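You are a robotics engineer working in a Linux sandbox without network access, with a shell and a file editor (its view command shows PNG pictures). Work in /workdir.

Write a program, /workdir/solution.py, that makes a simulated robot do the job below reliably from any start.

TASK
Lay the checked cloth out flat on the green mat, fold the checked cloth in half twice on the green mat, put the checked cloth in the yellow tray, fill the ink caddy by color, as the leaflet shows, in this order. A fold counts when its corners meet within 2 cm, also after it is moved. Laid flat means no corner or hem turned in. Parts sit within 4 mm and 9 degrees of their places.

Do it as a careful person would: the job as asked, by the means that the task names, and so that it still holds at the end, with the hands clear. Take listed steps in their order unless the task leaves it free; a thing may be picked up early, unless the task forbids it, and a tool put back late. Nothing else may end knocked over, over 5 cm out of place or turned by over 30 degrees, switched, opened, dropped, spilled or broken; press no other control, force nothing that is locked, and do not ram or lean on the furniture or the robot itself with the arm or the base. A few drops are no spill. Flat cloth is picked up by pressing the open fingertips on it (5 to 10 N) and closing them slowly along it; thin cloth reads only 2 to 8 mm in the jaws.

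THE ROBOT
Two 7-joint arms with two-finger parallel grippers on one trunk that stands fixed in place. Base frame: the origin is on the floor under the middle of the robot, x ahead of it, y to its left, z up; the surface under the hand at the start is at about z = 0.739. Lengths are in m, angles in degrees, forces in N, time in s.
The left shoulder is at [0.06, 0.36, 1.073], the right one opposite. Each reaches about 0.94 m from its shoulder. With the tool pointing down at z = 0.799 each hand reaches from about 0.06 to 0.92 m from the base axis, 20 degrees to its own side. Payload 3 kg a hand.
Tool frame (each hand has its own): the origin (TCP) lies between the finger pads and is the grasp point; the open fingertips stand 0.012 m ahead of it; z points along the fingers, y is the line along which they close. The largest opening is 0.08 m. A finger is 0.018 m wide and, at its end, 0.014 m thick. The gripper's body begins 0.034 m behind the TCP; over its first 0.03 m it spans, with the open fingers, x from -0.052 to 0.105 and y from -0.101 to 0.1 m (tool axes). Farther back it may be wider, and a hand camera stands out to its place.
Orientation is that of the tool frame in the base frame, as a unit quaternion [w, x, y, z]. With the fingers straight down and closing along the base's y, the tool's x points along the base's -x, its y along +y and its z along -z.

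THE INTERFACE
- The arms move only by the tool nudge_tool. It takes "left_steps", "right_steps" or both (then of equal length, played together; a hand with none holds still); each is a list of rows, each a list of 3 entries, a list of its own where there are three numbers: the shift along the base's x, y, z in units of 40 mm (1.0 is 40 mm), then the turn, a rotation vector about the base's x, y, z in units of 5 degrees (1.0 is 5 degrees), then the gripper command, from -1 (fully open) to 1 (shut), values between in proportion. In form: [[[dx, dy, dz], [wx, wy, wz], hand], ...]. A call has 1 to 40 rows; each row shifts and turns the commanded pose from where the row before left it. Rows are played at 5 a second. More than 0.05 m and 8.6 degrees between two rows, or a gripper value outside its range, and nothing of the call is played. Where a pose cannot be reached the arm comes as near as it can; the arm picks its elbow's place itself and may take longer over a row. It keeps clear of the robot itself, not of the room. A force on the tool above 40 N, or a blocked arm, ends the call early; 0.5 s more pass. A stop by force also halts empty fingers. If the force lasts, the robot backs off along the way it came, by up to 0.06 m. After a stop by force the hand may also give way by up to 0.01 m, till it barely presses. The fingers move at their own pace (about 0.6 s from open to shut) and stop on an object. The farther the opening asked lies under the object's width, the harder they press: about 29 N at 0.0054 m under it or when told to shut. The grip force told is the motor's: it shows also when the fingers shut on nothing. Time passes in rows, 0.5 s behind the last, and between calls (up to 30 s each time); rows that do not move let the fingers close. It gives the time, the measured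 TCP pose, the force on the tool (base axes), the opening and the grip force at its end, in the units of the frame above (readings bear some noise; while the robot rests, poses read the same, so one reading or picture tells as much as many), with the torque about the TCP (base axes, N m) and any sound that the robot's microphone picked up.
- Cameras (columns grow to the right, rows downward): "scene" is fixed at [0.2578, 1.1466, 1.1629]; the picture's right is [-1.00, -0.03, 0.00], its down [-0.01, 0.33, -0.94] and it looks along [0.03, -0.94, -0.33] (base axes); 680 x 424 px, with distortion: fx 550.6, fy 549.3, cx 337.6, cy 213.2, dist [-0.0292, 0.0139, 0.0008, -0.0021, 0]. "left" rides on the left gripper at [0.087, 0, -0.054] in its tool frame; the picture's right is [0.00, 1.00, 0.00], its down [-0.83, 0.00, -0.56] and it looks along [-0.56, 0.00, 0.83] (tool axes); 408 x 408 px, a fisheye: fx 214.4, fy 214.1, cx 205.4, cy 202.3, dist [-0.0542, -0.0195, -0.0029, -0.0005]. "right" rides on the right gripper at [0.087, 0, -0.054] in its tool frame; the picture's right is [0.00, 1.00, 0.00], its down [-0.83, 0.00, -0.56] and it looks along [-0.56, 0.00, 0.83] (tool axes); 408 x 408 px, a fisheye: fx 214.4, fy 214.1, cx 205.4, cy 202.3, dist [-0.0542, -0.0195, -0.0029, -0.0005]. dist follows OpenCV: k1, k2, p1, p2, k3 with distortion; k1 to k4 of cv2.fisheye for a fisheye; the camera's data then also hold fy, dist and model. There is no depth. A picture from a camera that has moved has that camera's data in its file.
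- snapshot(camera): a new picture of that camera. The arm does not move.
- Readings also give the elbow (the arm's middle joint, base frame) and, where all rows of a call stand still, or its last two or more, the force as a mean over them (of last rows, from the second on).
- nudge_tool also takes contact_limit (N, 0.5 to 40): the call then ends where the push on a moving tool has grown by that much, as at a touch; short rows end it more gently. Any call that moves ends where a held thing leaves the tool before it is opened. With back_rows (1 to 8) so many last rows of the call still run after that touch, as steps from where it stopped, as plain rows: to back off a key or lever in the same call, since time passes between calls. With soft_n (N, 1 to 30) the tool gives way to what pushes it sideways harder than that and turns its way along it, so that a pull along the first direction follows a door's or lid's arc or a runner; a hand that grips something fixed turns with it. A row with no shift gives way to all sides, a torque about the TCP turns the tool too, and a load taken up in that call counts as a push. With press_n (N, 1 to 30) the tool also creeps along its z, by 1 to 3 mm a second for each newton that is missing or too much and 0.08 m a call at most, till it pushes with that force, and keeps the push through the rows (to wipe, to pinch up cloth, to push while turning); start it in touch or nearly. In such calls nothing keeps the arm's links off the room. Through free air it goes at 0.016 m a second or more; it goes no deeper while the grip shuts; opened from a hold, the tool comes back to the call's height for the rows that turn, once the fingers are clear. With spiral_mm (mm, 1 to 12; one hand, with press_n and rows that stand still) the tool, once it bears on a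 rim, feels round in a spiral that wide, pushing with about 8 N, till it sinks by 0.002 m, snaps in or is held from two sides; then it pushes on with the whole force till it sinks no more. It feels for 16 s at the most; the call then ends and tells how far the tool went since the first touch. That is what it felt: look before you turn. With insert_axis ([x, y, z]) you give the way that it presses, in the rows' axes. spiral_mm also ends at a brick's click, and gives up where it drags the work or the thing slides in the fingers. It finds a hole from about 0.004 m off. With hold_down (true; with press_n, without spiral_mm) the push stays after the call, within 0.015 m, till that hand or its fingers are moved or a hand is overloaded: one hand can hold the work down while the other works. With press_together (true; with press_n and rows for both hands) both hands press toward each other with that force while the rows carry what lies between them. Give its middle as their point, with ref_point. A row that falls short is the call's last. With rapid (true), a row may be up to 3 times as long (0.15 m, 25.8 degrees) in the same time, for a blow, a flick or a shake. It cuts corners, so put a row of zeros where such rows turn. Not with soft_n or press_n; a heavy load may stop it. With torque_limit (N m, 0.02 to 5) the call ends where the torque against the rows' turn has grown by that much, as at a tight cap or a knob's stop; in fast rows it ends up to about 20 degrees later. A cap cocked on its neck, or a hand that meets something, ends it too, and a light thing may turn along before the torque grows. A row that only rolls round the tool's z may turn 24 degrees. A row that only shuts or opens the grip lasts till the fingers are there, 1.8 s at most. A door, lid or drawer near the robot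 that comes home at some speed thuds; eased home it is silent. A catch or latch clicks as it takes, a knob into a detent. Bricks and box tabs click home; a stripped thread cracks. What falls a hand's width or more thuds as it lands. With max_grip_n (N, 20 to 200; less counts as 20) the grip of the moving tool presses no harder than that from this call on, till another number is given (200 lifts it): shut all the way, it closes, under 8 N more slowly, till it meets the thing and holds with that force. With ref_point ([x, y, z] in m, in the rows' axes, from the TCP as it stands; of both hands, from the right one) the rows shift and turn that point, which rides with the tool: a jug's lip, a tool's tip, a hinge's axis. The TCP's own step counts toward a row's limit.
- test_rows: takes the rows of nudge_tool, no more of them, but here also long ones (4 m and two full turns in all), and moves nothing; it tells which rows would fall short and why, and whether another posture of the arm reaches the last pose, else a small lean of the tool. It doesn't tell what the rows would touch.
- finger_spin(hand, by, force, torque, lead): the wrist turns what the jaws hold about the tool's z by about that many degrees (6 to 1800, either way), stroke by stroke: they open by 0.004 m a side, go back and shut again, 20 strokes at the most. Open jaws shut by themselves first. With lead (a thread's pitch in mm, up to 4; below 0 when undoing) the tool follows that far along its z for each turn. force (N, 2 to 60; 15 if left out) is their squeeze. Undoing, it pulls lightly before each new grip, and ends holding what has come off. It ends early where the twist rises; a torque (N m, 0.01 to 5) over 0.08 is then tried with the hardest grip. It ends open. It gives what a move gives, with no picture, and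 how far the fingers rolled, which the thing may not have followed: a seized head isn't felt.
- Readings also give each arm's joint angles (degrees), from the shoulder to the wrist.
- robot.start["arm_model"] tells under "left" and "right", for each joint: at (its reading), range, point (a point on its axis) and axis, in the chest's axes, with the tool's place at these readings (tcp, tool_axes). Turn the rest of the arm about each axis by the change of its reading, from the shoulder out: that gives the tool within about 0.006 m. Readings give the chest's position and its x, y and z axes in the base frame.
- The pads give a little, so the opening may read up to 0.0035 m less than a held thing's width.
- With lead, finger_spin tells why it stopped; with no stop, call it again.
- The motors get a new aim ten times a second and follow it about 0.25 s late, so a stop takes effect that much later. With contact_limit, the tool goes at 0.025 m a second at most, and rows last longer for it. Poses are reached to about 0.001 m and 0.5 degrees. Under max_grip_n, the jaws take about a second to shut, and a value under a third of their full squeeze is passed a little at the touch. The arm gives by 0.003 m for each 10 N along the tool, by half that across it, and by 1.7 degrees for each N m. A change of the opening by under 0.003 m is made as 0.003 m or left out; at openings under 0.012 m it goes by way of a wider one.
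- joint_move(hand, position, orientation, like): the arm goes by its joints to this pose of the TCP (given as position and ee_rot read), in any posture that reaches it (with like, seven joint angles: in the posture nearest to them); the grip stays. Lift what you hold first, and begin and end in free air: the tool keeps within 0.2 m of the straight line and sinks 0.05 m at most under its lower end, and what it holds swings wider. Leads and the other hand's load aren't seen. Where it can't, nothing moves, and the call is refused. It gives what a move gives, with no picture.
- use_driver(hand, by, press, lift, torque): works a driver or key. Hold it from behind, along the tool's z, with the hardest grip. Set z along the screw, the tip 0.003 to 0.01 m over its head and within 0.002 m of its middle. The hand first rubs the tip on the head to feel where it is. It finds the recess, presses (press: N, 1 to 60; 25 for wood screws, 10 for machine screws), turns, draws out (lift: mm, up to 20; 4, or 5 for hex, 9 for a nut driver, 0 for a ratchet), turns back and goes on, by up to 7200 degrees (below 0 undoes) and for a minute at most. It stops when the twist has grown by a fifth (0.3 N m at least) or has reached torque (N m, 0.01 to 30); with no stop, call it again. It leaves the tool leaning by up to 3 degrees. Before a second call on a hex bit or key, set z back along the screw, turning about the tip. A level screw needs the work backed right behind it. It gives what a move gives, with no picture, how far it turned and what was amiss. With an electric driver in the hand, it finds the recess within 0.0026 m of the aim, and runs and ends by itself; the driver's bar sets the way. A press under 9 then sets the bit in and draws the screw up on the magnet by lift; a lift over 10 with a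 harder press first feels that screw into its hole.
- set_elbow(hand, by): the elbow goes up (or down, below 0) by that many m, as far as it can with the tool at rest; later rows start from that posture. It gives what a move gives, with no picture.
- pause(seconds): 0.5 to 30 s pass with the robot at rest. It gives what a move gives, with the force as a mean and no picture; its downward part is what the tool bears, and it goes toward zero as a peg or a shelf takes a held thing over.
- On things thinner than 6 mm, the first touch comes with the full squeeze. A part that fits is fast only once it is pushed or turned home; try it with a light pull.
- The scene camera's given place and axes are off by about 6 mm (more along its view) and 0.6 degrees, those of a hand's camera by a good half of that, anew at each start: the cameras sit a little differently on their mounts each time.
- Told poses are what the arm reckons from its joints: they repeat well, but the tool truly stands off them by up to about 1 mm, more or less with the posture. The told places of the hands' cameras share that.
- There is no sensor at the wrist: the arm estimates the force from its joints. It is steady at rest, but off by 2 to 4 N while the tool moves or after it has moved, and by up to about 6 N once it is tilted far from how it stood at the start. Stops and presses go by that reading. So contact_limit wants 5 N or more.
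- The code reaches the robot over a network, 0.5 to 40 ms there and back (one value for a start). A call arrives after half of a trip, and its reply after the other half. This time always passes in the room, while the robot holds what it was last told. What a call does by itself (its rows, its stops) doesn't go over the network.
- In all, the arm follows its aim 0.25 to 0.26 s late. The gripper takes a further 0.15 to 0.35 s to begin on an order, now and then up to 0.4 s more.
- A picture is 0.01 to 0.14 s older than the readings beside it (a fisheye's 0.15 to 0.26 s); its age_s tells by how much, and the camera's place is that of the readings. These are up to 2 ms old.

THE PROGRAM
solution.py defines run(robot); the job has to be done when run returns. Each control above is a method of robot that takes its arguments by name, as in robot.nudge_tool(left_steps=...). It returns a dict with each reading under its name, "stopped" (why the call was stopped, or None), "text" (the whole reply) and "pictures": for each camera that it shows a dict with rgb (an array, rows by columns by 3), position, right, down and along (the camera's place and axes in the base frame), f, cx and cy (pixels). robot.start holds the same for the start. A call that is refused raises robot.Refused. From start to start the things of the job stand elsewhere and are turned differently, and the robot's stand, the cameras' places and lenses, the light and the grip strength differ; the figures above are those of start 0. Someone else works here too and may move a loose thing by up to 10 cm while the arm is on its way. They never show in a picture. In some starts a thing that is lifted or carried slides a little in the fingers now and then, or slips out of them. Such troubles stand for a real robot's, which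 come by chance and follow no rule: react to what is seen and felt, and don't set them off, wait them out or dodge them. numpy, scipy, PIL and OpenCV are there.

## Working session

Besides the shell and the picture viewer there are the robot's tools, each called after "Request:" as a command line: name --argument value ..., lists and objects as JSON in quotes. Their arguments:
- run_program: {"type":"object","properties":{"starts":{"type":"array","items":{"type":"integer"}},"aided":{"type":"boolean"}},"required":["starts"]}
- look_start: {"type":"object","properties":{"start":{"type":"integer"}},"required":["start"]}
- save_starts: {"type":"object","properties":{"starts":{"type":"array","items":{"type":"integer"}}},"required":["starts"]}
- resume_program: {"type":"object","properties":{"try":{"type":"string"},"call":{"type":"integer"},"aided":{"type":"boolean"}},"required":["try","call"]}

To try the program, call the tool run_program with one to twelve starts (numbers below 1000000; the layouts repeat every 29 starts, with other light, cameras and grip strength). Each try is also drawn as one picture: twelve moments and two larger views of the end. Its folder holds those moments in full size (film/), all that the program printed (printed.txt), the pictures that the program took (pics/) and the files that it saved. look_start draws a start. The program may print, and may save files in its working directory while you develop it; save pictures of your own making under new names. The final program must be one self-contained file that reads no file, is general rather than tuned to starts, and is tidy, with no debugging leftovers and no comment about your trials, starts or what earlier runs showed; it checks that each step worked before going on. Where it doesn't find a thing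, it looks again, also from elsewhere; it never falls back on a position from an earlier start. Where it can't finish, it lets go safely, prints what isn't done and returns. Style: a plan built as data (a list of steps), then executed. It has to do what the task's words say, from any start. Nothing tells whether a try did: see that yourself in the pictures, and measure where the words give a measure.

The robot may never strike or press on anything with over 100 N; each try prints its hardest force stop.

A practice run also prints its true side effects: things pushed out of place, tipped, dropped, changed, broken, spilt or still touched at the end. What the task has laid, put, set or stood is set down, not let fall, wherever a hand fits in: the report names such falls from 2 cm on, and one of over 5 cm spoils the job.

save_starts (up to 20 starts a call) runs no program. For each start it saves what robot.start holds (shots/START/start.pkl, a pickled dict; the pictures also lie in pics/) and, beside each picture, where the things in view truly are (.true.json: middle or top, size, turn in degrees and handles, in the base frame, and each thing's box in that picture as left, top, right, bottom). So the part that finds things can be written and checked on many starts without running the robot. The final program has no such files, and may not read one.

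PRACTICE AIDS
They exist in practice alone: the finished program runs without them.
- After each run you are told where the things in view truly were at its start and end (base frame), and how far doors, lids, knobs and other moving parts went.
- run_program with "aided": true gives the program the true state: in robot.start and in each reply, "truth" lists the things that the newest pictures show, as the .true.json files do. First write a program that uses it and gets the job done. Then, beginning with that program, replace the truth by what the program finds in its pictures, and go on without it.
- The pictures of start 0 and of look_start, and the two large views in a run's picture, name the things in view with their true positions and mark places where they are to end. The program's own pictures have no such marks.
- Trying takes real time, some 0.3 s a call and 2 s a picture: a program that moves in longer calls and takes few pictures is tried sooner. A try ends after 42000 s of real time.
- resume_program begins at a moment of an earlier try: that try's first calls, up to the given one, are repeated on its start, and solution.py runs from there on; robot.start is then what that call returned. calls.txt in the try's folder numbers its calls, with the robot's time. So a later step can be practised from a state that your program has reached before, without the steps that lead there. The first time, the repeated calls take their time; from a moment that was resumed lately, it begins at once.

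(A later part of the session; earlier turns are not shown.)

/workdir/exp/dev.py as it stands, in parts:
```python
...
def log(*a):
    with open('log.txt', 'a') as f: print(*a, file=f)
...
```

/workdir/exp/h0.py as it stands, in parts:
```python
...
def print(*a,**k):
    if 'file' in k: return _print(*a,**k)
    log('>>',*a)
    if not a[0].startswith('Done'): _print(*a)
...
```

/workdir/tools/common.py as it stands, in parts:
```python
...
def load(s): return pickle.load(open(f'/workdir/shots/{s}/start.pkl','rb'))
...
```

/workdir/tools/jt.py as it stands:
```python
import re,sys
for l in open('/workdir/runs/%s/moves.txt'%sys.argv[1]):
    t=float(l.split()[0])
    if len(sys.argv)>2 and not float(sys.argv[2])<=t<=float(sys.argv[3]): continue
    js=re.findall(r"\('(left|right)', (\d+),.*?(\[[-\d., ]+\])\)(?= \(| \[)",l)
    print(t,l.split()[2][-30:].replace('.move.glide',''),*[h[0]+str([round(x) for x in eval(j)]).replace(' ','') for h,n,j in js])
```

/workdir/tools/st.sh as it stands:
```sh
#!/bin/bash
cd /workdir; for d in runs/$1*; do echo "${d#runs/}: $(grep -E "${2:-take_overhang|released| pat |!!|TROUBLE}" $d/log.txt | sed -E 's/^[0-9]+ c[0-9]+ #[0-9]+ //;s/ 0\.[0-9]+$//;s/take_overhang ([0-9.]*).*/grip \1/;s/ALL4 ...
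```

Request:
run_program --starts '[1164,1175,1193,1204,1222,1233,1251,1262,1280,1291,1309,1320]' --aided true

```text
start 1164: the program ran to its end; ended at 557 s after 337 calls; force stops 0; side effects: none; picture: runs/194_start1164/film.png
truly, at the start (base frame, m): checked cloth middle [0.459, 0.283, 0.761], its own corners [[0.43, 0.4, 0.743], [0.415, 0.201, 0.745], [0.528, 0.315, 0.743], [0.445, 0.331, 0.752]], 25% lying open; green mat top [0.61, -0.038, 0.744], turned -83.0 degrees; yellow tray top [0.729, 0.317, 0.746], turned -102.0 degrees; pink ink cube middle [0.5, -0.355, 0.753], turned -6.0 degrees; pink dauber middle [0.592, -0.385, 0.768], turned -74.0 degrees; pink ink refill middle [0.61, -0.32, 0.772], turned -174.0 degrees; yellow ink cube middle [0.474, -0.425, 0.753], turned 15.0 degrees; yellow dauber middle [0.569, -0.329, 0.768], turned -80.0 degrees; yellow ink refill middle [0.499, -0.478, 0.772], turned 162.0 degrees; blue ink cube middle [0.558, -0.269, 0.753], turned 104.0 degrees; blue dauber middle [0.641, -0.384, 0.768], turned 95.0 degrees; blue ink refill middle [0.518, -0.402, 0.772], turned 6.0 degrees; yellow tray middle [0.729, 0.317, 0.756], turned -102.0 degrees; oak ink caddy middle [0.744, -0.349, 0.753], turned -83.0 degrees
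truly, at the end (base frame, m): checked cloth middle [0.732, 0.32, 0.755], its own corners [[0.646, 0.266, 0.747], [0.651, 0.26, 0.751], [0.648, 0.269, 0.753], [0.662, 0.274, 0.747]], 26% lying open; green mat top [0.61, -0.038, 0.744], turned -83.0 degrees; yellow tray top [0.729, 0.317, 0.746], turned -102.0 degrees; pink ink cube middle [0.5, -0.355, 0.753], turned -6.0 degrees; pink dauber middle [0.592, -0.385, 0.768], turned -74.0 degrees; pink ink refill middle [0.61, -0.32, 0.772], turned -174.0 degrees; yellow ink cube middle [0.474, -0.425, 0.753], turned 15.0 degrees; yellow dauber middle [0.569, -0.329, 0.768], turned -80.0 degrees; yellow ink refill middle [0.499, -0.478, 0.772], turned 162.0 degrees; blue ink cube middle [0.558, -0.269, 0.753], turned 104.0 degrees; blue dauber middle [0.641, -0.384, 0.768], turned 95.0 degrees; blue ink refill middle [0.518, -0.402, 0.772], turned 6.0 degrees; folded blue baby t-shirt middle [0.537, 0.552, 0.771]; folded blue baby t-shirt middle [0.532, 0.546, 0.752]; yellow tray middle [0.729, 0.317, 0.756], turned -102.0 degrees

start 1175: the program ran to its end; ended at 667 s after 464 calls; force stops 0; side effects: none; picture: runs/194_start1175/film.png
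truly, at the start (base frame, m): checked cloth middle [0.547, 0.201, 0.765], its own corners [[0.527, 0.331, 0.75], [0.519, 0.13, 0.749], [0.642, 0.208, 0.747], [0.578, 0.262, 0.747]], 26% lying open; green mat top [0.688, -0.1, 0.749], turned -86.0 degrees; yellow tray top [0.824, 0.239, 0.751], turned -95.0 degrees; pink ink cube middle [0.557, -0.442, 0.757], turned 174.0 degrees; pink dauber middle [0.677, -0.5, 0.773], turned -111.0 degrees; pink ink refill middle [0.663, -0.362, 0.777], turned -86.0 degrees; yellow ink cube middle [0.575, -0.513, 0.757], turned -66.0 degrees; yellow dauber middle [0.609, -0.378, 0.773], turned -64.0 degrees; yellow ink refill middle [0.675, -0.407, 0.777], turned -60.0 degrees; blue ink cube middle [0.546, -0.364, 0.757], turned -92.0 degrees; blue dauber middle [0.627, -0.434, 0.773], turned -62.0 degrees; blue ink refill middle [0.638, -0.322, 0.777], turned -125.0 degrees; yellow tray middle [0.824, 0.239, 0.761], turned -95.0 degrees
truly, at the end (base frame, m): checked cloth middle [0.612, -0.096, 0.753], its own corners [[0.434, 0.012, 0.745], [0.478, -0.236, 0.745], [0.769, -0.218, 0.76], [0.723, 0.069, 0.754]], 92% lying open; green mat top [0.688, -0.1, 0.749], turned -86.0 degrees; yellow tray top [0.824, 0.239, 0.751], turned -95.0 degrees; pink dauber middle [0.677, -0.5, 0.773], turned -111.0 degrees; pink ink refill middle [0.663, -0.362, 0.777], turned -86.0 degrees; yellow dauber middle [0.609, -0.378, 0.773], turned -64.0 degrees; yellow ink refill middle [0.675, -0.407, 0.777], turned -60.0 degrees; blue ink cube middle [0.546, -0.364, 0.757], turned -92.0 degrees; blue dauber middle [0.627, -0.434, 0.773], turned -62.0 degrees; blue ink refill middle [0.638, -0.322, 0.777], turned -125.0 degrees; ink caddy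 leaflet middle [1.036, -0.1, 0.879], turned -99.0 degrees; folded blue baby t-shirt middle [0.645, 0.493, 0.775]; folded blue baby t-shirt middle [0.64, 0.486, 0.756]; yellow tray middle [0.824, 0.239, 0.761], turned -95.0 degrees; oak ink caddy middle [0.807, -0.418, 0.758], turned -86.0 degrees
Trouble: a hand cannot reach its goal
Trouble: a hand cannot reach its goal
Trouble: a hand cannot reach its goal
CRASH RuntimeError('too long') [('lay_flat', 1170), ('bring_onto_mat', 1160), ('open_out', 1144), ('_cm', 2425)]

start 1193: the program ran to its end; ended at 545 s after 336 calls; force stops 0; side effects: none; picture: runs/194_start1193/film.png
truly, at the start (base frame, m): checked cloth middle [0.459, 0.283, 0.761], its own corners [[0.43, 0.4, 0.743], [0.415, 0.201, 0.745], [0.528, 0.315, 0.743], [0.445, 0.331, 0.752]], 25% lying open; green mat top [0.61, -0.038, 0.744], turned -83.0 degrees; yellow tray top [0.729, 0.317, 0.746], turned -102.0 degrees; pink ink cube middle [0.5, -0.355, 0.753], turned -6.0 degrees; pink dauber middle [0.592, -0.385, 0.768], turned -74.0 degrees; pink ink refill middle [0.61, -0.32, 0.772], turned -174.0 degrees; yellow ink cube middle [0.474, -0.425, 0.753], turned 15.0 degrees; yellow dauber middle [0.569, -0.329, 0.768], turned -80.0 degrees; yellow ink refill middle [0.499, -0.478, 0.772], turned 162.0 degrees; blue ink cube middle [0.558, -0.269, 0.753], turned 104.0 degrees; blue dauber middle [0.641, -0.384, 0.768], turned 95.0 degrees; blue ink refill middle [0.518, -0.402, 0.772], turned 6.0 degrees; yellow tray middle [0.729, 0.317, 0.756], turned -102.0 degrees; oak ink caddy middle [0.744, -0.349, 0.753], turned -83.0 degrees; ink caddy leaflet middle [0.929, -0.032, 0.875], turned -89.0 degrees; folded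 blue baby t-shirt middle [0.537, 0.552, 0.771]
truly, at the end (base frame, m): checked cloth middle [0.731, 0.316, 0.754], its own corners [[0.649, 0.251, 0.747], [0.647, 0.259, 0.749], [0.645, 0.268, 0.749], [0.663, 0.263, 0.748]], 27% lying open; green mat top [0.61, -0.038, 0.744], turned -83.0 degrees; yellow tray top [0.729, 0.317, 0.746], turned -102.0 degrees; pink ink cube middle [0.5, -0.355, 0.753], turned -6.0 degrees; pink dauber middle [0.592, -0.385, 0.768], turned -74.0 degrees; pink ink refill middle [0.61, -0.32, 0.772], turned -174.0 degrees; yellow ink cube middle [0.474, -0.425, 0.753], turned 15.0 degrees; yellow dauber middle [0.569, -0.329, 0.768], turned -80.0 degrees; yellow ink refill middle [0.499, -0.478, 0.772], turned 162.0 degrees; blue ink cube middle [0.558, -0.269, 0.753], turned 104.0 degrees; blue dauber middle [0.641, -0.384, 0.768], turned 95.0 degrees; blue ink refill middle [0.518, -0.402, 0.772], turned 6.0 degrees; folded blue baby t-shirt middle [0.537, 0.552, 0.771]; folded blue baby t-shirt middle [0.532, 0.546, 0.752]; yellow tray middle [0.729, 0.317, 0.756], turned -102.0 degrees

start 1204: the program ran to its end; ended at 497 s after 235 calls; force stops 0; side effects: none; picture: runs/194_start1204/film.png
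truly, at the start (base frame, m): checked cloth middle [0.547, 0.201, 0.765], its own corners [[0.527, 0.331, 0.75], [0.519, 0.13, 0.749], [0.642, 0.208, 0.747], [0.578, 0.262, 0.747]], 26% lying open; green mat top [0.688, -0.1, 0.749], turned -86.0 degrees; yellow tray top [0.824, 0.239, 0.751], turned -95.0 degrees; pink ink cube middle [0.557, -0.442, 0.757], turned 174.0 degrees; pink dauber middle [0.677, -0.5, 0.773], turned -111.0 degrees; pink ink refill middle [0.663, -0.362, 0.777], turned -86.0 degrees; yellow ink cube middle [0.575, -0.513, 0.757], turned -66.0 degrees; yellow dauber middle [0.609, -0.378, 0.773], turned -64.0 degrees; yellow ink refill middle [0.675, -0.407, 0.777], turned -60.0 degrees; blue ink cube middle [0.546, -0.364, 0.757], turned -92.0 degrees; blue dauber middle [0.627, -0.434, 0.773], turned -62.0 degrees; blue ink refill middle [0.638, -0.322, 0.777], turned -125.0 degrees; yellow tray middle [0.824, 0.239, 0.761], turned -95.0 degrees
truly, at the end (base frame, m): checked cloth middle [0.679, -0.069, 0.754], its own corners [[0.758, 0.102, 0.755], [0.735, 0.063, 0.749], [0.7, -0.228, 0.749], [0.783, -0.195, 0.756]], 57% lying open; green mat top [0.688, -0.1, 0.749], turned -86.0 degrees; yellow tray top [0.824, 0.239, 0.751], turned -95.0 degrees; pink ink cube middle [0.557, -0.442, 0.757], turned 174.0 degrees; pink dauber middle [0.677, -0.5, 0.773], turned -111.0 degrees; pink ink refill middle [0.663, -0.362, 0.777], turned -86.0 degrees; yellow ink cube middle [0.575, -0.513, 0.757], turned -66.0 degrees; yellow dauber middle [0.609, -0.378, 0.773], turned -64.0 degrees; yellow ink refill middle [0.675, -0.407, 0.777], turned -60.0 degrees; blue ink cube middle [0.546, -0.364, 0.757], turned -92.0 degrees; blue dauber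 middle [0.627, -0.434, 0.773], turned -62.0 degrees; blue ink refill middle [0.638, -0.322, 0.777], turned -125.0 degrees; ink caddy leaflet middle [1.036, -0.1, 0.879], turned -99.0 degrees; yellow tray middle [0.824, 0.239, 0.761], turned -95.0 degrees; folded blue baby t-shirt middle [0.645, 0.493, 0.775]; oak ink caddy middle [0.807, -0.418, 0.758], turned -86.0 degrees
Trouble: the cloth does not open out
CRASH RuntimeError('too long') [('lay_flat', 1170), ('bring_onto_mat', 1160), ('open_out', 1144), ('_cm', 2425)]

start 1222: the program ran to its end; ended at 552 s after 337 calls; force stops 0; side effects: none; picture: runs/194_start1222/film.png
truly, at the start (base frame, m): checked cloth middle [0.459, 0.283, 0.761], its own corners [[0.43, 0.4, 0.743], [0.415, 0.201, 0.745], [0.528, 0.315, 0.743], [0.445, 0.331, 0.752]], 25% lying open; green mat top [0.61, -0.038, 0.744], turned -83.0 degrees; yellow tray top [0.729, 0.317, 0.746], turned -102.0 degrees; pink ink cube middle [0.5, -0.355, 0.753], turned -6.0 degrees; pink dauber middle [0.592, -0.385, 0.768], turned -74.0 degrees; pink ink refill middle [0.61, -0.32, 0.772], turned -174.0 degrees; yellow ink cube middle [0.474, -0.425, 0.753], turned 15.0 degrees; yellow dauber middle [0.569, -0.329, 0.768], turned -80.0 degrees; yellow ink refill middle [0.499, -0.478, 0.772], turned 162.0 degrees; blue ink cube middle [0.558, -0.269, 0.753], turned 104.0 degrees; blue dauber middle [0.641, -0.384, 0.768], turned 95.0 degrees; blue ink refill middle [0.518, -0.402, 0.772], turned 6.0 degrees; oak ink caddy middle [0.744, -0.349, 0.753], turned -83.0 degrees; yellow tray middle [0.729, 0.317, 0.756], turned -102.0 degrees; ink caddy leaflet middle [0.929, -0.032, 0.875], turned -89.0 degrees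; folded blue baby t-shirt middle [0.537, 0.552, 0.771]
truly, at the end (base frame, m): checked cloth middle [0.741, 0.329, 0.759], its own corners [[0.648, 0.276, 0.747], [0.641, 0.264, 0.748], [0.643, 0.273, 0.75], [0.715, 0.338, 0.756]], 26% lying open; green mat top [0.61, -0.038, 0.744], turned -83.0 degrees; yellow tray top [0.729, 0.317, 0.746], turned -102.0 degrees; pink ink cube middle [0.5, -0.355, 0.753], turned -6.0 degrees; pink dauber middle [0.592, -0.385, 0.768], turned -74.0 degrees; pink ink refill middle [0.61, -0.32, 0.772], turned -174.0 degrees; yellow ink cube middle [0.474, -0.425, 0.753], turned 15.0 degrees; yellow dauber middle [0.569, -0.329, 0.768], turned -80.0 degrees; yellow ink refill middle [0.499, -0.478, 0.772], turned 162.0 degrees; blue ink cube middle [0.558, -0.269, 0.753], turned 104.0 degrees; blue dauber middle [0.641, -0.384, 0.768], turned 95.0 degrees; blue ink refill middle [0.518, -0.402, 0.772], turned 6.0 degrees; folded blue baby t-shirt middle [0.537, 0.552, 0.771]; folded blue baby t-shirt middle [0.532, 0.546, 0.752]; yellow tray middle [0.729, 0.317, 0.756], turned -102.0 degrees

start 1233: the program ran to its end; ended at 503 s after 341 calls; force stops 0; side effects: none; picture: runs/194_start1233/film.png
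truly, at the start (base frame, m): checked cloth middle [0.547, 0.201, 0.765], its own corners [[0.527, 0.331, 0.75], [0.519, 0.13, 0.749], [0.642, 0.208, 0.747], [0.578, 0.262, 0.747]], 26% lying open; green mat top [0.688, -0.1, 0.749], turned -86.0 degrees; yellow tray top [0.824, 0.239, 0.751], turned -95.0 degrees; pink ink cube middle [0.557, -0.442, 0.757], turned 174.0 degrees; pink dauber middle [0.677, -0.5, 0.773], turned -111.0 degrees; pink ink refill middle [0.663, -0.362, 0.777], turned -86.0 degrees; yellow ink cube middle [0.575, -0.513, 0.757], turned -66.0 degrees; yellow dauber middle [0.609, -0.378, 0.773], turned -64.0 degrees; yellow ink refill middle [0.675, -0.407, 0.777], turned -60.0 degrees; blue ink cube middle [0.546, -0.364, 0.757], turned -92.0 degrees; blue dauber middle [0.627, -0.434, 0.773], turned -62.0 degrees; blue ink refill middle [0.638, -0.322, 0.777], turned -125.0 degrees; oak ink caddy middle [0.807, -0.418, 0.758], turned -86.0 degrees; yellow tray middle [0.824, 0.239, 0.761], turned -95.0 degrees
truly, at the end (base frame, m): checked cloth middle [0.609, -0.07, 0.752], its own corners [[0.47, -0.232, 0.752], [0.769, -0.201, 0.75], [0.728, 0.092, 0.76], [0.447, 0.041, 0.753]], 96% lying open; green mat top [0.688, -0.1, 0.749], turned -86.0 degrees; yellow tray top [0.824, 0.239, 0.751], turned -95.0 degrees; pink ink cube middle [0.557, -0.442, 0.757], turned 174.0 degrees; pink dauber middle [0.677, -0.5, 0.773], turned -111.0 degrees; pink ink refill middle [0.663, -0.362, 0.777], turned -86.0 degrees; yellow ink cube middle [0.575, -0.513, 0.757], turned -66.0 degrees; yellow dauber middle [0.609, -0.378, 0.773], turned -64.0 degrees; yellow ink refill middle [0.675, -0.407, 0.777], turned -60.0 degrees; blue ink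 cube middle [0.546, -0.364, 0.757], turned -92.0 degrees; blue dauber middle [0.627, -0.434, 0.773], turned -62.0 degrees; blue ink refill middle [0.638, -0.322, 0.777], turned -125.0 degrees; ink caddy leaflet middle [1.036, -0.1, 0.879], turned -99.0 degrees; folded blue baby t-shirt middle [0.645, 0.493, 0.775]; folded blue baby t-shirt middle [0.64, 0.486, 0.756]; yellow tray middle [0.824, 0.239, 0.761], turned -95.0 degrees
Trouble: a hand cannot reach its goal
Trouble: a hand cannot reach its goal
CRASH RuntimeError('too long') [('lay_flat', 1170), ('bring_onto_mat', 1160), ('open_out', 1144), ('_cm', 2425)]

start 1251: the program ran to its end; ended at 566 s after 342 calls; force stops 0; side effects: none; picture: runs/194_start1251/film.png
truly, at the start (base frame, m): checked cloth middle [0.459, 0.283, 0.761], its own corners [[0.43, 0.4, 0.743], [0.415, 0.201, 0.745], [0.528, 0.315, 0.743], [0.445, 0.331, 0.752]], 25% lying open; green mat top [0.61, -0.038, 0.744], turned -83.0 degrees; yellow tray top [0.729, 0.317, 0.746], turned -102.0 degrees; pink ink cube middle [0.5, -0.355, 0.753], turned -6.0 degrees; pink dauber middle [0.592, -0.385, 0.768], turned -74.0 degrees; pink ink refill middle [0.61, -0.32, 0.772], turned -174.0 degrees; yellow ink cube middle [0.474, -0.425, 0.753], turned 15.0 degrees; yellow dauber middle [0.569, -0.329, 0.768], turned -80.0 degrees; yellow ink refill middle [0.499, -0.478, 0.772], turned 162.0 degrees; blue ink cube middle [0.558, -0.269, 0.753], turned 104.0 degrees; blue dauber middle [0.641, -0.384, 0.768], turned 95.0 degrees; blue ink refill middle [0.518, -0.402, 0.772], turned 6.0 degrees; yellow tray middle [0.729, 0.317, 0.756], turned -102.0 degrees; oak ink caddy middle [0.744, -0.349, 0.753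], turned -83.0 degrees; ink caddy leaflet middle [0.929, -0.032, 0.875], turned -89.0 degrees
truly, at the end (base frame, m): checked cloth middle [0.736, 0.318, 0.756], its own corners [[0.65, 0.271, 0.747], [0.652, 0.259, 0.75], [0.649, 0.273, 0.751], [0.67, 0.269, 0.747]], 26% lying open; green mat top [0.61, -0.038, 0.744], turned -83.0 degrees; yellow tray top [0.729, 0.317, 0.746], turned -102.0 degrees; pink ink cube middle [0.5, -0.355, 0.753], turned -6.0 degrees; pink dauber middle [0.592, -0.385, 0.768], turned -74.0 degrees; pink ink refill middle [0.61, -0.32, 0.772], turned -174.0 degrees; yellow ink cube middle [0.474, -0.425, 0.753], turned 15.0 degrees; yellow dauber middle [0.569, -0.329, 0.768], turned -80.0 degrees; yellow ink refill middle [0.499, -0.478, 0.772], turned 162.0 degrees; blue ink cube middle [0.558, -0.269, 0.753], turned 104.0 degrees; blue dauber middle [0.641, -0.384, 0.768], turned 95.0 degrees; blue ink refill middle [0.518, -0.402, 0.772], turned 6.0 degrees; folded blue baby t-shirt middle [0.537, 0.552, 0.771]; folded blue baby t-shirt middle [0.532, 0.546, 0.752]; yellow tray middle [0.729, 0.317, 0.756], turned -102.0 degrees

start 1262: the program ran to its end; ended at 630 s after 402 calls; force stops 0; side effects: none; picture: runs/194_start1262/film.png
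truly, at the start (base frame, m): checked cloth middle [0.547, 0.201, 0.765], its own corners [[0.527, 0.331, 0.75], [0.519, 0.13, 0.749], [0.642, 0.207, 0.747], [0.578, 0.262, 0.747]], 26% lying open; green mat top [0.688, -0.1, 0.749], turned -86.0 degrees; yellow tray top [0.824, 0.239, 0.751], turned -95.0 degrees; pink ink cube middle [0.557, -0.442, 0.757], turned 174.0 degrees; pink dauber middle [0.677, -0.501, 0.773], turned -111.0 degrees; pink ink refill middle [0.663, -0.362, 0.777], turned -86.0 degrees; yellow ink cube middle [0.575, -0.513, 0.757], turned -66.0 degrees; yellow dauber middle [0.609, -0.378, 0.773], turned -64.0 degrees; yellow ink refill middle [0.675, -0.407, 0.777], turned -60.0 degrees; blue ink cube middle [0.546, -0.364, 0.757], turned -92.0 degrees; blue dauber middle [0.627, -0.434, 0.773], turned -62.0 degrees; blue ink refill middle [0.638, -0.322, 0.777], turned -125.0 degrees; yellow tray middle [0.824, 0.239, 0.761], turned -95.0 degrees
truly, at the end (base frame, m): checked cloth middle [0.614, -0.075, 0.751], its own corners [[0.475, -0.234, 0.74], [0.767, -0.206, 0.749], [0.735, 0.084, 0.752], [0.452, 0.005, 0.742]], 91% lying open; green mat top [0.688, -0.1, 0.749], turned -86.0 degrees; yellow tray top [0.824, 0.239, 0.751], turned -95.0 degrees; pink ink cube middle [0.557, -0.442, 0.757], turned 174.0 degrees; pink dauber middle [0.677, -0.501, 0.773], turned -111.0 degrees; pink ink refill middle [0.663, -0.362, 0.777], turned -86.0 degrees; yellow ink cube middle [0.575, -0.513, 0.757], turned -66.0 degrees; yellow dauber middle [0.609, -0.378, 0.773], turned -64.0 degrees; yellow ink refill middle [0.675, -0.407, 0.777], turned -60.0 degrees; blue ink cube middle [0.546, -0.364, 0.757], turned -92.0 degrees; blue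 dauber middle [0.627, -0.434, 0.773], turned -62.0 degrees; blue ink refill middle [0.638, -0.322, 0.777], turned -125.0 degrees; ink caddy leaflet middle [1.036, -0.1, 0.879], turned -99.0 degrees; folded blue baby t-shirt middle [0.645, 0.493, 0.775]; folded blue baby t-shirt middle [0.64, 0.486, 0.756]; yellow tray middle [0.824, 0.239, 0.761], turned -95.0 degrees
Trouble: a hand cannot reach its goal
Trouble: a hand cannot reach its goal
CRASH RuntimeError('too long') [('lay_flat', 1170), ('bring_onto_mat', 1160), ('open_out', 1144), ('_cm', 2425)]

start 1280: the program ran to its end; ended at 548 s after 335 calls; force stops 0; side effects: none; picture: runs/194_start1280/film.png
truly, at the start (base frame, m): checked cloth middle [0.459, 0.283, 0.761], its own corners [[0.43, 0.4, 0.743], [0.415, 0.201, 0.745], [0.528, 0.315, 0.743], [0.445, 0.331, 0.752]], 25% lying open; green mat top [0.61, -0.038, 0.744], turned -83.0 degrees; yellow tray top [0.729, 0.317, 0.746], turned -102.0 degrees; pink ink cube middle [0.5, -0.355, 0.753], turned -6.0 degrees; pink dauber middle [0.592, -0.385, 0.768], turned -74.0 degrees; pink ink refill middle [0.61, -0.32, 0.772], turned -174.0 degrees; yellow ink cube middle [0.474, -0.425, 0.753], turned 15.0 degrees; yellow dauber middle [0.569, -0.329, 0.768], turned -80.0 degrees; yellow ink refill middle [0.499, -0.478, 0.772], turned 162.0 degrees; blue ink cube middle [0.558, -0.269, 0.753], turned 104.0 degrees; blue dauber middle [0.641, -0.384, 0.768], turned 95.0 degrees; blue ink refill middle [0.518, -0.402, 0.772], turned 6.0 degrees; yellow tray middle [0.729, 0.317, 0.756], turned -102.0 degrees; oak ink caddy middle [0.744, -0.349, 0.753], turned -83.0 degrees; ink caddy leaflet middle [0.929, -0.032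, 0.875], turned -89.0 degrees
truly, at the end (base frame, m): checked cloth middle [0.731, 0.321, 0.754], its own corners [[0.649, 0.271, 0.749], [0.651, 0.267, 0.752], [0.649, 0.266, 0.754], [0.656, 0.277, 0.747]], 25% lying open; green mat top [0.61, -0.038, 0.744], turned -83.0 degrees; yellow tray top [0.729, 0.317, 0.746], turned -102.0 degrees; pink ink cube middle [0.5, -0.355, 0.753], turned -6.0 degrees; pink dauber middle [0.592, -0.385, 0.768], turned -74.0 degrees; pink ink refill middle [0.61, -0.32, 0.772], turned -174.0 degrees; yellow ink cube middle [0.474, -0.425, 0.753], turned 15.0 degrees; yellow dauber middle [0.569, -0.329, 0.768], turned -80.0 degrees; yellow ink refill middle [0.499, -0.478, 0.772], turned 162.0 degrees; blue ink cube middle [0.558, -0.269, 0.753], turned 104.0 degrees; blue dauber middle [0.641, -0.384, 0.768], turned 95.0 degrees; blue ink refill middle [0.518, -0.402, 0.772], turned 6.0 degrees; folded blue baby t-shirt middle [0.537, 0.552, 0.771]; folded blue baby t-shirt middle [0.532, 0.546, 0.752]; yellow tray middle [0.729, 0.317, 0.756], turned -102.0 degrees

start 1291: the program ran to its end; ended at 566 s after 376 calls; force stops 0; side effects: none; picture: runs/194_start1291/film.png
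truly, at the start (base frame, m): checked cloth middle [0.547, 0.201, 0.765], its own corners [[0.527, 0.331, 0.75], [0.519, 0.13, 0.749], [0.642, 0.208, 0.747], [0.578, 0.262, 0.747]], 26% lying open; green mat top [0.688, -0.1, 0.749], turned -86.0 degrees; yellow tray top [0.824, 0.239, 0.751], turned -95.0 degrees; pink ink cube middle [0.557, -0.442, 0.757], turned 174.0 degrees; pink dauber middle [0.677, -0.5, 0.773], turned -111.0 degrees; pink ink refill middle [0.663, -0.362, 0.777], turned -86.0 degrees; yellow ink cube middle [0.575, -0.513, 0.757], turned -66.0 degrees; yellow dauber middle [0.609, -0.378, 0.773], turned -64.0 degrees; yellow ink refill middle [0.675, -0.407, 0.777], turned -60.0 degrees; blue ink cube middle [0.546, -0.364, 0.757], turned -92.0 degrees; blue dauber middle [0.627, -0.434, 0.773], turned -62.0 degrees; blue ink refill middle [0.638, -0.322, 0.777], turned -125.0 degrees; yellow tray middle [0.824, 0.239, 0.761], turned -95.0 degrees; folded blue baby t-shirt middle [0.645, 0.493, 0.775]; oak ink caddy middle [0.807, -0.418, 0.758], turned -86.0 degrees; folded blue baby t-shirt middle [0.64, 0.486, 0.756]
truly, at the end (base frame, m): checked cloth middle [0.606, -0.077, 0.75], its own corners [[0.737, 0.099, 0.752], [0.45, 0.03, 0.748], [0.474, -0.23, 0.75], [0.769, -0.19, 0.749]], 92% lying open; green mat top [0.688, -0.1, 0.749], turned -86.0 degrees; yellow tray top [0.824, 0.239, 0.751], turned -95.0 degrees; pink ink cube middle [0.557, -0.442, 0.757], turned 174.0 degrees; pink dauber middle [0.677, -0.5, 0.773], turned -111.0 degrees; pink ink refill middle [0.663, -0.362, 0.777], turned -86.0 degrees; yellow ink cube middle [0.575, -0.513, 0.757], turned -66.0 degrees; yellow dauber middle [0.609, -0.378, 0.773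], turned -64.0 degrees; yellow ink refill middle [0.675, -0.407, 0.777], turned -60.0 degrees; blue ink cube middle [0.546, -0.364, 0.757], turned -92.0 degrees; blue dauber middle [0.627, -0.434, 0.773], turned -62.0 degrees; blue ink refill middle [0.638, -0.322, 0.777], turned -125.0 degrees; ink caddy leaflet middle [1.036, -0.1, 0.879], turned -99.0 degrees; folded blue baby t-shirt middle [0.645, 0.493, 0.775]; folded blue baby t-shirt middle [0.64, 0.486, 0.756]; yellow tray middle [0.824, 0.239, 0.761], turned -95.0 degrees
Trouble: a hand cannot reach its goal
Trouble: a hand cannot reach its goal
CRASH RuntimeError('too long') [('lay_flat', 1170), ('bring_onto_mat', 1160), ('open_out', 1144), ('_cm', 2425)]

start 1309: the program ran to its end; ended at 551 s after 336 calls; force stops 0; side effects: none; picture: runs/194_start1309/film.png
truly, at the start (base frame, m): checked cloth middle [0.459, 0.283, 0.761], its own corners [[0.43, 0.4, 0.743], [0.415, 0.201, 0.745], [0.528, 0.315, 0.743], [0.445, 0.331, 0.752]], 25% lying open; green mat top [0.61, -0.038, 0.744], turned -83.0 degrees; yellow tray top [0.729, 0.317, 0.746], turned -102.0 degrees; pink ink cube middle [0.5, -0.355, 0.753], turned -6.0 degrees; pink dauber middle [0.592, -0.385, 0.768], turned -74.0 degrees; pink ink refill middle [0.61, -0.32, 0.772], turned -174.0 degrees; yellow ink cube middle [0.474, -0.425, 0.753], turned 15.0 degrees; yellow dauber middle [0.569, -0.329, 0.768], turned -80.0 degrees; yellow ink refill middle [0.499, -0.478, 0.772], turned 162.0 degrees; blue ink cube middle [0.558, -0.269, 0.753], turned 104.0 degrees; blue dauber middle [0.641, -0.384, 0.768], turned 95.0 degrees; blue ink refill middle [0.518, -0.402, 0.772], turned 6.0 degrees; oak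 ink caddy middle [0.744, -0.349, 0.753], turned -83.0 degrees; yellow tray middle [0.729, 0.317, 0.756], turned -102.0 degrees
truly, at the end (base frame, m): checked cloth middle [0.727, 0.32, 0.756], its own corners [[0.644, 0.276, 0.748], [0.646, 0.261, 0.75], [0.645, 0.273, 0.752], [0.659, 0.278, 0.747]], 24% lying open; green mat top [0.61, -0.038, 0.744], turned -83.0 degrees; yellow tray top [0.729, 0.317, 0.746], turned -102.0 degrees; pink ink cube middle [0.5, -0.355, 0.753], turned -6.0 degrees; pink dauber middle [0.592, -0.385, 0.768], turned -74.0 degrees; pink ink refill middle [0.61, -0.32, 0.772], turned -174.0 degrees; yellow ink cube middle [0.474, -0.425, 0.753], turned 15.0 degrees; yellow dauber middle [0.569, -0.329, 0.768], turned -80.0 degrees; yellow ink refill middle [0.499, -0.478, 0.772], turned 162.0 degrees; blue ink cube middle [0.558, -0.269, 0.753], turned 104.0 degrees; blue dauber middle [0.641, -0.384, 0.768], turned 95.0 degrees; blue ink refill middle [0.518, -0.402, 0.772], turned 6.0 degrees; folded blue baby t-shirt middle [0.537, 0.552, 0.771]; folded blue baby t-shirt middle [0.532, 0.546, 0.752]; yellow tray middle [0.729, 0.317, 0.756], turned -102.0 degrees

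start 1320: the program ran to its end; ended at 560 s after 374 calls; force stops 0; side effects: none; picture: runs/194_start1320/film.png
truly, at the start (base frame, m): checked cloth middle [0.547, 0.201, 0.765], its own corners [[0.527, 0.331, 0.75], [0.519, 0.13, 0.749], [0.642, 0.208, 0.747], [0.578, 0.262, 0.747]], 26% lying open; green mat top [0.688, -0.1, 0.749], turned -86.0 degrees; yellow tray top [0.824, 0.239, 0.751], turned -95.0 degrees; pink ink cube middle [0.557, -0.442, 0.757], turned 174.0 degrees; pink dauber middle [0.677, -0.5, 0.773], turned -111.0 degrees; pink ink refill middle [0.663, -0.362, 0.777], turned -86.0 degrees; yellow ink cube middle [0.575, -0.513, 0.757], turned -66.0 degrees; yellow dauber middle [0.609, -0.378, 0.773], turned -64.0 degrees; yellow ink refill middle [0.675, -0.407, 0.777], turned -60.0 degrees; blue ink cube middle [0.546, -0.364, 0.757], turned -92.0 degrees; blue dauber middle [0.627, -0.434, 0.773], turned -62.0 degrees; blue ink refill middle [0.638, -0.322, 0.777], turned -125.0 degrees; yellow tray middle [0.824, 0.239, 0.761], turned -95.0 degrees; oak ink caddy middle [0.807, -0.418, 0.758], turned -86.0 degrees
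truly, at the end (base frame, m): checked cloth middle [0.604, -0.079, 0.75], its own corners [[0.732, 0.092, 0.751], [0.453, 0.038, 0.724], [0.47, -0.228, 0.745], [0.765, -0.208, 0.749]], 94% lying open; green mat top [0.688, -0.1, 0.749], turned -86.0 degrees; yellow tray top [0.824, 0.239, 0.751], turned -95.0 degrees; pink ink cube middle [0.557, -0.442, 0.757], turned 174.0 degrees; pink dauber middle [0.677, -0.5, 0.773], turned -111.0 degrees; pink ink refill middle [0.663, -0.362, 0.777], turned -86.0 degrees; yellow ink cube middle [0.575, -0.513, 0.757], turned -66.0 degrees; yellow dauber middle [0.609, -0.378, 0.773], turned -64.0 degrees; yellow ink refill middle [0.675, -0.407, 0.777], turned -60.0 degrees; blue ink cube middle [0.546, -0.364, 0.757], turned -92.0 degrees; blue dauber middle [0.627, -0.434, 0.773], turned -62.0 degrees; blue ink refill middle [0.638, -0.322, 0.777], turned -125.0 degrees; ink caddy leaflet middle [1.036, -0.1, 0.879], turned -99.0 degrees; folded blue baby t-shirt middle [0.645, 0.493, 0.775]; folded blue baby t-shirt middle [0.64, 0.486, 0.756]; yellow tray middle [0.824, 0.239, 0.761], turned -95.0 degrees
Trouble: a hand cannot reach its goal
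Trouble: a hand cannot reach its goal
CRASH RuntimeError('too long') [('lay_flat', 1170), ('bring_onto_mat', 1160), ('open_out', 1144), ('_cm', 2425)]
```

```bash
cd /workdir; cat > tools/hs.sh <<'E'
#!/bin/bash
cd /workdir
for d in runs/$1_start*; do echo "== $(basename $d) combs: $(grep ' comb ' $d/log.txt | awk '{printf "%s ", $NF}')"; grep -E ' pat | fold_again | stow |Trouble|CRASH|Not done|!!' $d/log.txt | cut -c1-150; done
E
chmod +x tools/hs.sh; tools/hs.sh 194
```

```text
== 194_start1164 combs: 0.37 0.5 0.53 0.95 
361 c212 #53 pat HALF [[9,4,-1],[-3,0,2]] top 13 0.51
472 c288 #70 fold_again ALL4 14 [[-10,-4,1],[-12,6,-4],[-6,-4,-3]] x673 top 25 0.27
548 c331 #80 stow ALL4 18 [[-5,8,2],[8,16,-4],[-6,5,-4]] x577 top 35 0.26
== 194_start1175 combs: 0.48 0.81 0.94 0.97 
   !! 254.9 take_overhang.move.glide right hand out of reach, approached as far as the arm can: row 4 (row 4: joint 6 at its end (1 is at the shoul
   !! 255.6 take_overhang.move.glide right hand out of reach, approached as far as the arm can: row 1 (row 1: joint 6 at its end (1 is at the shoul
   !! 256.4 take_overhang.move.glide right hand out of reach, approached as far as the arm can: row 1 (row 1: joint 6 at its end (1 is at the shoul
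>> Trouble: a hand cannot reach its goal
   !! 447.5 take_overhang.move.glide right hand out of reach, approached as far as the arm can: row 4 (row 4: joint 6 at its end (1 is at the shoul
   !! 448.2 take_overhang.move.glide right hand out of reach, approached as far as the arm can: row 1 (row 1: joint 6 at its end (1 is at the shoul
   !! 448.9 take_overhang.move.glide right hand out of reach, approached as far as the arm can: row 1 (row 1: joint 6 at its end (1 is at the shoul
>> Trouble: a hand cannot reach its goal
   !! 640.1 take_overhang.move.glide right hand out of reach, approached as far as the arm can: row 4 (row 4: joint 6 at its end (1 is at the shoul
   !! 640.9 take_overhang.move.glide right hand out of reach, approached as far as the arm can: row 1 (row 1: joint 6 at its end (1 is at the shoul
   !! 641.6 take_overhang.move.glide right hand out of reach, approached as far as the arm can: row 1 (row 1: joint 6 at its end (1 is at the shoul
>> Trouble: a hand cannot reach its goal
>> CRASH RuntimeError('too long') [('lay_flat', 1170), ('bring_onto_mat', 1160), ('open_out', 1144), ('_cm', 2425)]
== 194_start1193 combs: 0.37 0.5 0.55 0.94 
347 c210 #53 pat HALF [[9,7,2],[-1,0,1]] top 16 0.52
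457 c286 #70 fold_again ALL4 13 [[-5,-1,1],[-6,10,-2],[4,2,-1]] x675 top 29 0.27
536 c330 #80 stow ALL4 19 [[-4,8,0],[15,7,-1],[4,-7,-2]] x583 top 32 0.27
== 194_start1204 combs: 0.48 0.51 0.55 0.55 0.56 0.56 0.55 0.56 0.57 0.56 0.58 0.56 0.56 0.57 
>> Trouble: the cloth does not open out
>> CRASH RuntimeError('too long') [('lay_flat', 1170), ('bring_onto_mat', 1160), ('open_out', 1144), ('_cm', 2425)]
== 194_start1222 combs: 0.39 0.48 0.52 0.97 
349 c210 #53 pat HALF [[11,-3,-1],[4,-3,2]] top 11 0.51
460 c286 #70 fold_again ALL4 18 [[-10,2,2],[-14,12,-2],[-16,1,-1]] x663 top 20 0.27
543 c331 #80 stow sides [91, 13, 9, 97] top 49 0.26
== 194_start1233 combs: 0.5 0.8 0.96 0.96 
   !! 285.0 take_overhang.move.glide right hand out of reach, approached as far as the arm can: row 4 (row 4: joint 6 at its end (1 is at the shoul
   !! 285.7 take_overhang.move.glide right hand out of reach, approached as far as the arm can: row 1 (row 1: joint 6 at its end (1 is at the shoul
   !! 286.4 take_overhang.move.glide right hand out of reach, approached as far as the arm can: row 1 (row 1: joint 6 at its end (1 is at the shoul
>> Trouble: a hand cannot reach its goal
   !! 476.5 take_overhang.move.glide right hand out of reach, approached as far as the arm can: row 4 (row 4: joint 6 at its end (1 is at the shoul
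   !! 477.2 take_overhang.move.glide right hand out of reach, approached as far as the arm can: row 1 (row 1: joint 6 at its end (1 is at the shoul
   !! 478.0 take_overhang.move.glide right hand out of reach, approached as far as the arm can: row 1 (row 1: joint 6 at its end (1 is at the shoul
>> Trouble: a hand cannot reach its goal
>> CRASH RuntimeError('too long') [('lay_flat', 1170), ('bring_onto_mat', 1160), ('open_out', 1144), ('_cm', 2425)]
== 194_start1251 combs: 0.4 0.52 0.58 0.96 
350 c210 #53 pat HALF [[17,-2,-1],[-2,-6,0]] top 13 0.51
465 c288 #70 fold_again ALL4 17 [[-13,-4,1],[-9,13,-2],[-11,-4,-3]] x668 top 22 0.27
557 c336 #80 stow ALL4 22 [[-6,13,1],[16,14,-3],[-4,11,-3]] x579 top 36 0.26
== 194_start1262 combs: 0.44 0.63 0.63 0.67 0.78 0.9 0.87 
   !! 407.0 take_overhang.move.glide right hand out of reach, approached as far as the arm can: row 4 (row 4: joint 6 at its end (1 is at the shoul
   !! 407.8 take_overhang.move.glide right hand out of reach, approached as far as the arm can: row 1 (row 1: joint 6 at its end (1 is at the shoul
   !! 408.5 take_overhang.move.glide right hand out of reach, approached as far as the arm can: row 1 (row 1: joint 6 at its end (1 is at the shoul
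>> Trouble: a hand cannot reach its goal
   !! 603.2 take_overhang.move.glide right hand out of reach, approached as far as the arm can: row 4 (row 4: joint 6 at its end (1 is at the shoul
   !! 603.9 take_overhang.move.glide right hand out of reach, approached as far as the arm can: row 1 (row 1: joint 6 at its end (1 is at the shoul
   !! 604.7 take_overhang.move.glide right hand out of reach, approached as far as the arm can: row 1 (row 1: joint 6 at its end (1 is at the shoul
>> Trouble: a hand cannot reach its goal
>> CRASH RuntimeError('too long') [('lay_flat', 1170), ('bring_onto_mat', 1160), ('open_out', 1144), ('_cm', 2425)]
== 194_start1280 combs: 0.37 0.51 0.53 0.95 
351 c210 #53 pat HALF [[3,4,1],[-1,1,2]] top 16 0.5
463 c286 #70 fold_again ALL4 9 [[-1,-1,2],[-8,2,-3],[-4,-1,-1]] x667 top 25 0.27
540 c329 #80 stow ALL4 15 [[-2,-1,2],[3,11,-5],[-3,3,-3]] x578 top 34 0.25
== 194_start1291 combs: 0.46 0.74 0.93 0.88 0.84 
   !! 287.6 take_overhang.move.glide right hand out of reach, approached as far as the arm can: row 4 (row 4: joint 6 at its end (1 is at the shoul
   !! 288.4 take_overhang.move.glide right hand out of reach, approached as far as the arm can: row 1 (row 1: joint 6 at its end (1 is at the shoul
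   !! 289.1 take_overhang.move.glide right hand out of reach, approached as far as the arm can: row 1 (row 1: joint 6 at its end (1 is at the shoul
>> Trouble: a hand cannot reach its goal
   !! 539.4 take_overhang.move.glide right hand out of reach, approached as far as the arm can: row 4 (row 4: joint 6 at its end (1 is at the shoul
   !! 540.1 take_overhang.move.glide right hand out of reach, approached as far as the arm can: row 1 (row 1: joint 6 at its end (1 is at the shoul
   !! 540.8 take_overhang.move.glide right hand out of reach, approached as far as the arm can: row 1 (row 1: joint 6 at its end (1 is at the shoul
>> Trouble: a hand cannot reach its goal
>> CRASH RuntimeError('too long') [('lay_flat', 1170), ('bring_onto_mat', 1160), ('open_out', 1144), ('_cm', 2425)]
== 194_start1309 combs: 0.38 0.52 0.54 0.94 
351 c210 #53 pat HALF [[9,2,0],[3,-3,2]] top 12 0.5
462 c286 #70 fold_again ALL4 17 [[-10,-1,2],[-15,7,-4],[-15,-3,-3]] x665 top 29 0.27
542 c330 #80 stow ALL4 22 [[-3,12,2],[9,19,-3],[-5,14,-2]] x573 top 32 0.24
== 194_start1320 combs: 0.45 0.73 0.89 0.95 0.93 
   !! 338.5 take_overhang.move.glide right hand out of reach, approached as far as the arm can: row 4 (row 4: joint 6 at its end (1 is at the shoul
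   !! 339.2 take_overhang.move.glide right hand out of reach, approached as far as the arm can: row 1 (row 1: joint 6 at its end (1 is at the shoul
   !! 339.9 take_overhang.move.glide right hand out of reach, approached as far as the arm can: row 1 (row 1: joint 6 at its end (1 is at the shoul
>> Trouble: a hand cannot reach its goal
   !! 532.2 take_overhang.move.glide right hand out of reach, approached as far as the arm can: row 3 (row 3: joint 6 at its end (1 is at the shoul
   !! 532.9 take_overhang.move.glide right hand out of reach, approached as far as the arm can: row 1 (row 1: joint 6 at its end (1 is at the shoul
   !! 533.6 take_overhang.move.glide right hand out of reach, approached as far as the arm can: row 1 (row 1: joint 6 at its end (1 is at the shoul
>> Trouble: a hand cannot reach its goal
>> CRASH RuntimeError('too long') [('lay_flat', 1170), ('bring_onto_mat', 1160), ('open_out', 1144), ('_cm', 2425)]
```

```bash
cd /workdir; python3 tools/jt.py 194_start1175 225 257; python3 - <<'E'
import pickle
s=pickle.load(open('/workdir/shots/15/start.pkl','rb'))
m=s['arm_model']['right']
print([j['range'] for j in (m['joints'] if 'joints' in m else m.values()) if isinstance(j,dict)])
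E
for s in 1164 1193 1222 1251 1280 1309; do echo == $s; grep -E '^      (before|take_overhang|tips|lay_down)| pre ' runs/194_start$s/log.txt | sed -E 's/^ +//; s/^[0-9]+ c[0-9]+ //; s/take_overhang/take/' | head -12 | awk 'NR!=2 && NR!=8'; done
```

```text
227.9 lay_corners.travel l[16,17,14,136,-26,22,-33]
228.7 lay_corners.travel l[20,21,9,136,-30,17,-30]
229.4 ake_overhang.travel l[18,16,12,137,-26,20,-33]
230.7 ake_overhang.travel l[34,16,1,137,-51,16,-4]
232.1 ake_overhang.travel l[36,21,-2,135,-57,13,2]
233.3 _w.take_overhang l[49,26,-14,132,-89,13,38]
234.8 _w.take_overhang l[51,34,-16,126,-100,11,51]
235.8 _w.take_overhang l[49,36,-16,124,-98,10,48]
237.2 _w.take_overhang l[49,31,-16,127,-90,11,38]
238.2 _w.take_overhang l[48,30,-16,128,-87,11,35]
241.0 _w._t._w.take_overhang l[51,30,-15,129,-99,12,49]
242.8 _l.lay_corners.unwind.glide r[-20,-18,19,141,7,56,-2]
247.7 lay_corners.travel r[7,11,6,147,-12,12,-70]
249.0 lay_corners.travel r[9,16,3,146,-15,8,-67]
249.7 ake_overhang.travel r[6,11,6,147,-12,13,-70]
251.1 ake_overhang.travel r[34,10,-22,151,-51,0,-29]
252.4 ake_overhang.travel r[46,20,-35,148,-59,-9,-19]
253.6 _w.take_overhang r[72,40,-53,154,-30,-33,-30]
254.9 _w.take_overhang r[50,36,-25,153,0,-33,-61]
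255.6 _w.take_overhang r[50,36,-25,153,0,-33,-61]
256.4 _w.take_overhang r[49,36,-24,153,0,-32,-61]
[]
== 1164
before [[-221,176,4],[-221,-119,-5],[75,-126,4],[74,164,4]] end [-224,30] width 290
take [[-212,175,24],[-213,-116,28],[73,-128,4],[73,164,4]]
#51 pre [[58,165,36],[55,-131,40],[76,-132,4],[74,159,5]] 0.5
tips [[49,145],[47,-110]] [-34, -26]
lay_down [[81,163,1],[73,-131,5],[76,-132,3],[74,159,2]]
before [[73,-57,1],[-223,-35,-3],[-225,-38,-5],[69,-49,2]] end [-224,36] width 147
take [[67,-56,1],[-214,-31,34],[-213,-34,31],[64,-48,2]]
#68 pre [[74,-61,1],[49,-53,50],[47,-56,48],[67,-51,1]] 0.25
tips [[37,72],[40,-39]] [-26, -18]
lay_down [[74,-61,2],[79,-57,5],[70,-61,6],[67,-51,1]]
== 1193
before [[-223,179,8],[-222,-118,-4],[73,-121,10],[65,167,15]] end [-224,30] width 290
take [[-214,176,30],[-218,-111,35],[65,-122,9],[60,168,16]]
#51 pre [[40,173,42],[57,-119,48],[72,-120,10],[55,165,16]] 0.51
tips [[26,152],[44,-103]] [-34, -26]
lay_down [[68,174,14],[71,-119,4],[72,-120,3],[59,166,12]]
before [[72,-54,12],[-222,-35,-1],[-225,-36,-4],[66,-45,10]] end [-224,38] width 146
take [[65,-46,12],[-215,-34,38],[-216,-34,35],[59,-38,10]]
#68 pre [[76,-47,8],[52,-48,54],[50,-48,54],[65,-40,7]] 0.25
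tips [[33,79],[42,-29]] [-26, -18]
lay_down [[76,-48,3],[71,-51,4],[66,-52,5],[65,-41,2]]
== 1222
before [[-224,176,2],[-219,-120,-5],[78,-117,3],[78,175,3]] end [-222,30] width 290
take [[-212,175,30],[-213,-116,28],[73,-117,3],[72,177,3]]
#51 pre [[59,176,42],[60,-119,42],[74,-117,3],[69,178,3]] 0.5
tips [[46,156],[50,-99]] [-34, -26]
lay_down [[81,174,1],[78,-121,3],[74,-117,1],[70,178,2]]
before [[69,-52,1],[-224,-36,-6],[-222,-32,-6],[72,-40,2]] end [-222,38] width 148
take [[63,-48,1],[-212,-30,39],[-211,-30,31],[66,-37,3]]
#68 pre [[64,-50,2],[49,-42,55],[45,-43,50],[66,-38,3]] 0.24
tips [[35,81],[37,-30]] [-26, -18]
lay_down [[64,-50,2],[80,-51,3],[70,-49,5],[66,-39,1]]
== 1251
before [[-227,172,1],[-225,-122,-5],[75,-125,5],[70,166,4]] end [-226,30] width 290
take [[-217,169,31],[-217,-118,34],[70,-126,5],[66,167,4]]
#51 pre [[54,160,43],[57,-132,46],[74,-129,6],[62,163,4]] 0.49
tips [[42,146],[45,-108]] [-34, -26]
lay_down [[79,160,1],[72,-134,3],[74,-128,3],[63,162,2]]
before [[66,-63,1],[-228,-35,-5],[-223,-37,-5],[70,-46,2]] end [-226,38] width 146
take [[63,-59,1],[-216,-30,37],[-215,-35,30],[66,-42,3]]
#68 pre [[65,-62,1],[46,-53,54],[43,-57,49],[67,-45,2]] 0.25
tips [[30,73],[37,-37]] [-26, -18]
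lay_down [[66,-63,1],[77,-59,4],[64,-62,5],[67,-46,2]]
== 1280
before [[-222,180,3],[-222,-116,-3],[75,-119,4],[76,173,3]] end [-225,30] width 290
take [[-211,180,23],[-213,-113,30],[72,-122,4],[75,172,3]]
#51 pre [[60,177,35],[58,-119,45],[73,-121,5],[75,172,3]] 0.51
tips [[51,151],[48,-102]] [-34, -26]
lay_down [[78,174,4],[76,-120,4],[73,-122,2],[76,172,2]]
before [[71,-48,3],[-226,-29,-3],[-229,-31,-6],[68,-45,2]] end [-225,39] width 145
take [[65,-50,3],[-213,-28,32],[-215,-30,32],[62,-45,2]]
#68 pre [[66,-51,4],[47,-45,50],[47,-47,53],[62,-46,2]] 0.25
tips [[34,78],[39,-31]] [-26, -18]
lay_down [[66,-51,4],[70,-49,5],[69,-50,7],[62,-47,2]]
== 1309
before [[-224,179,0],[-225,-118,-6],[66,-123,3],[74,167,2]] end [-225,30] width 290
take [[-213,178,24],[-216,-114,32],[65,-124,3],[73,167,2]]
#51 pre [[60,171,36],[52,-124,47],[66,-125,3],[73,166,2]] 0.51
tips [[51,149],[39,-106]] [-34, -26]
lay_down [[82,167,1],[69,-127,3],[66,-124,1],[73,166,1]]
before [[71,-49,1],[-225,-34,-6],[-221,-32,-7],[70,-40,1]] end [-225,38] width 146
take [[64,-50,1],[-216,-25,38],[-213,-27,30],[64,-41,2]]
#68 pre [[65,-51,1],[48,-43,55],[44,-46,49],[64,-41,2]] 0.24
tips [[34,77],[38,-32]] [-26, -18]
lay_down [[65,-51,2],[79,-48,5],[69,-49,7],[64,-41,1]]
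```

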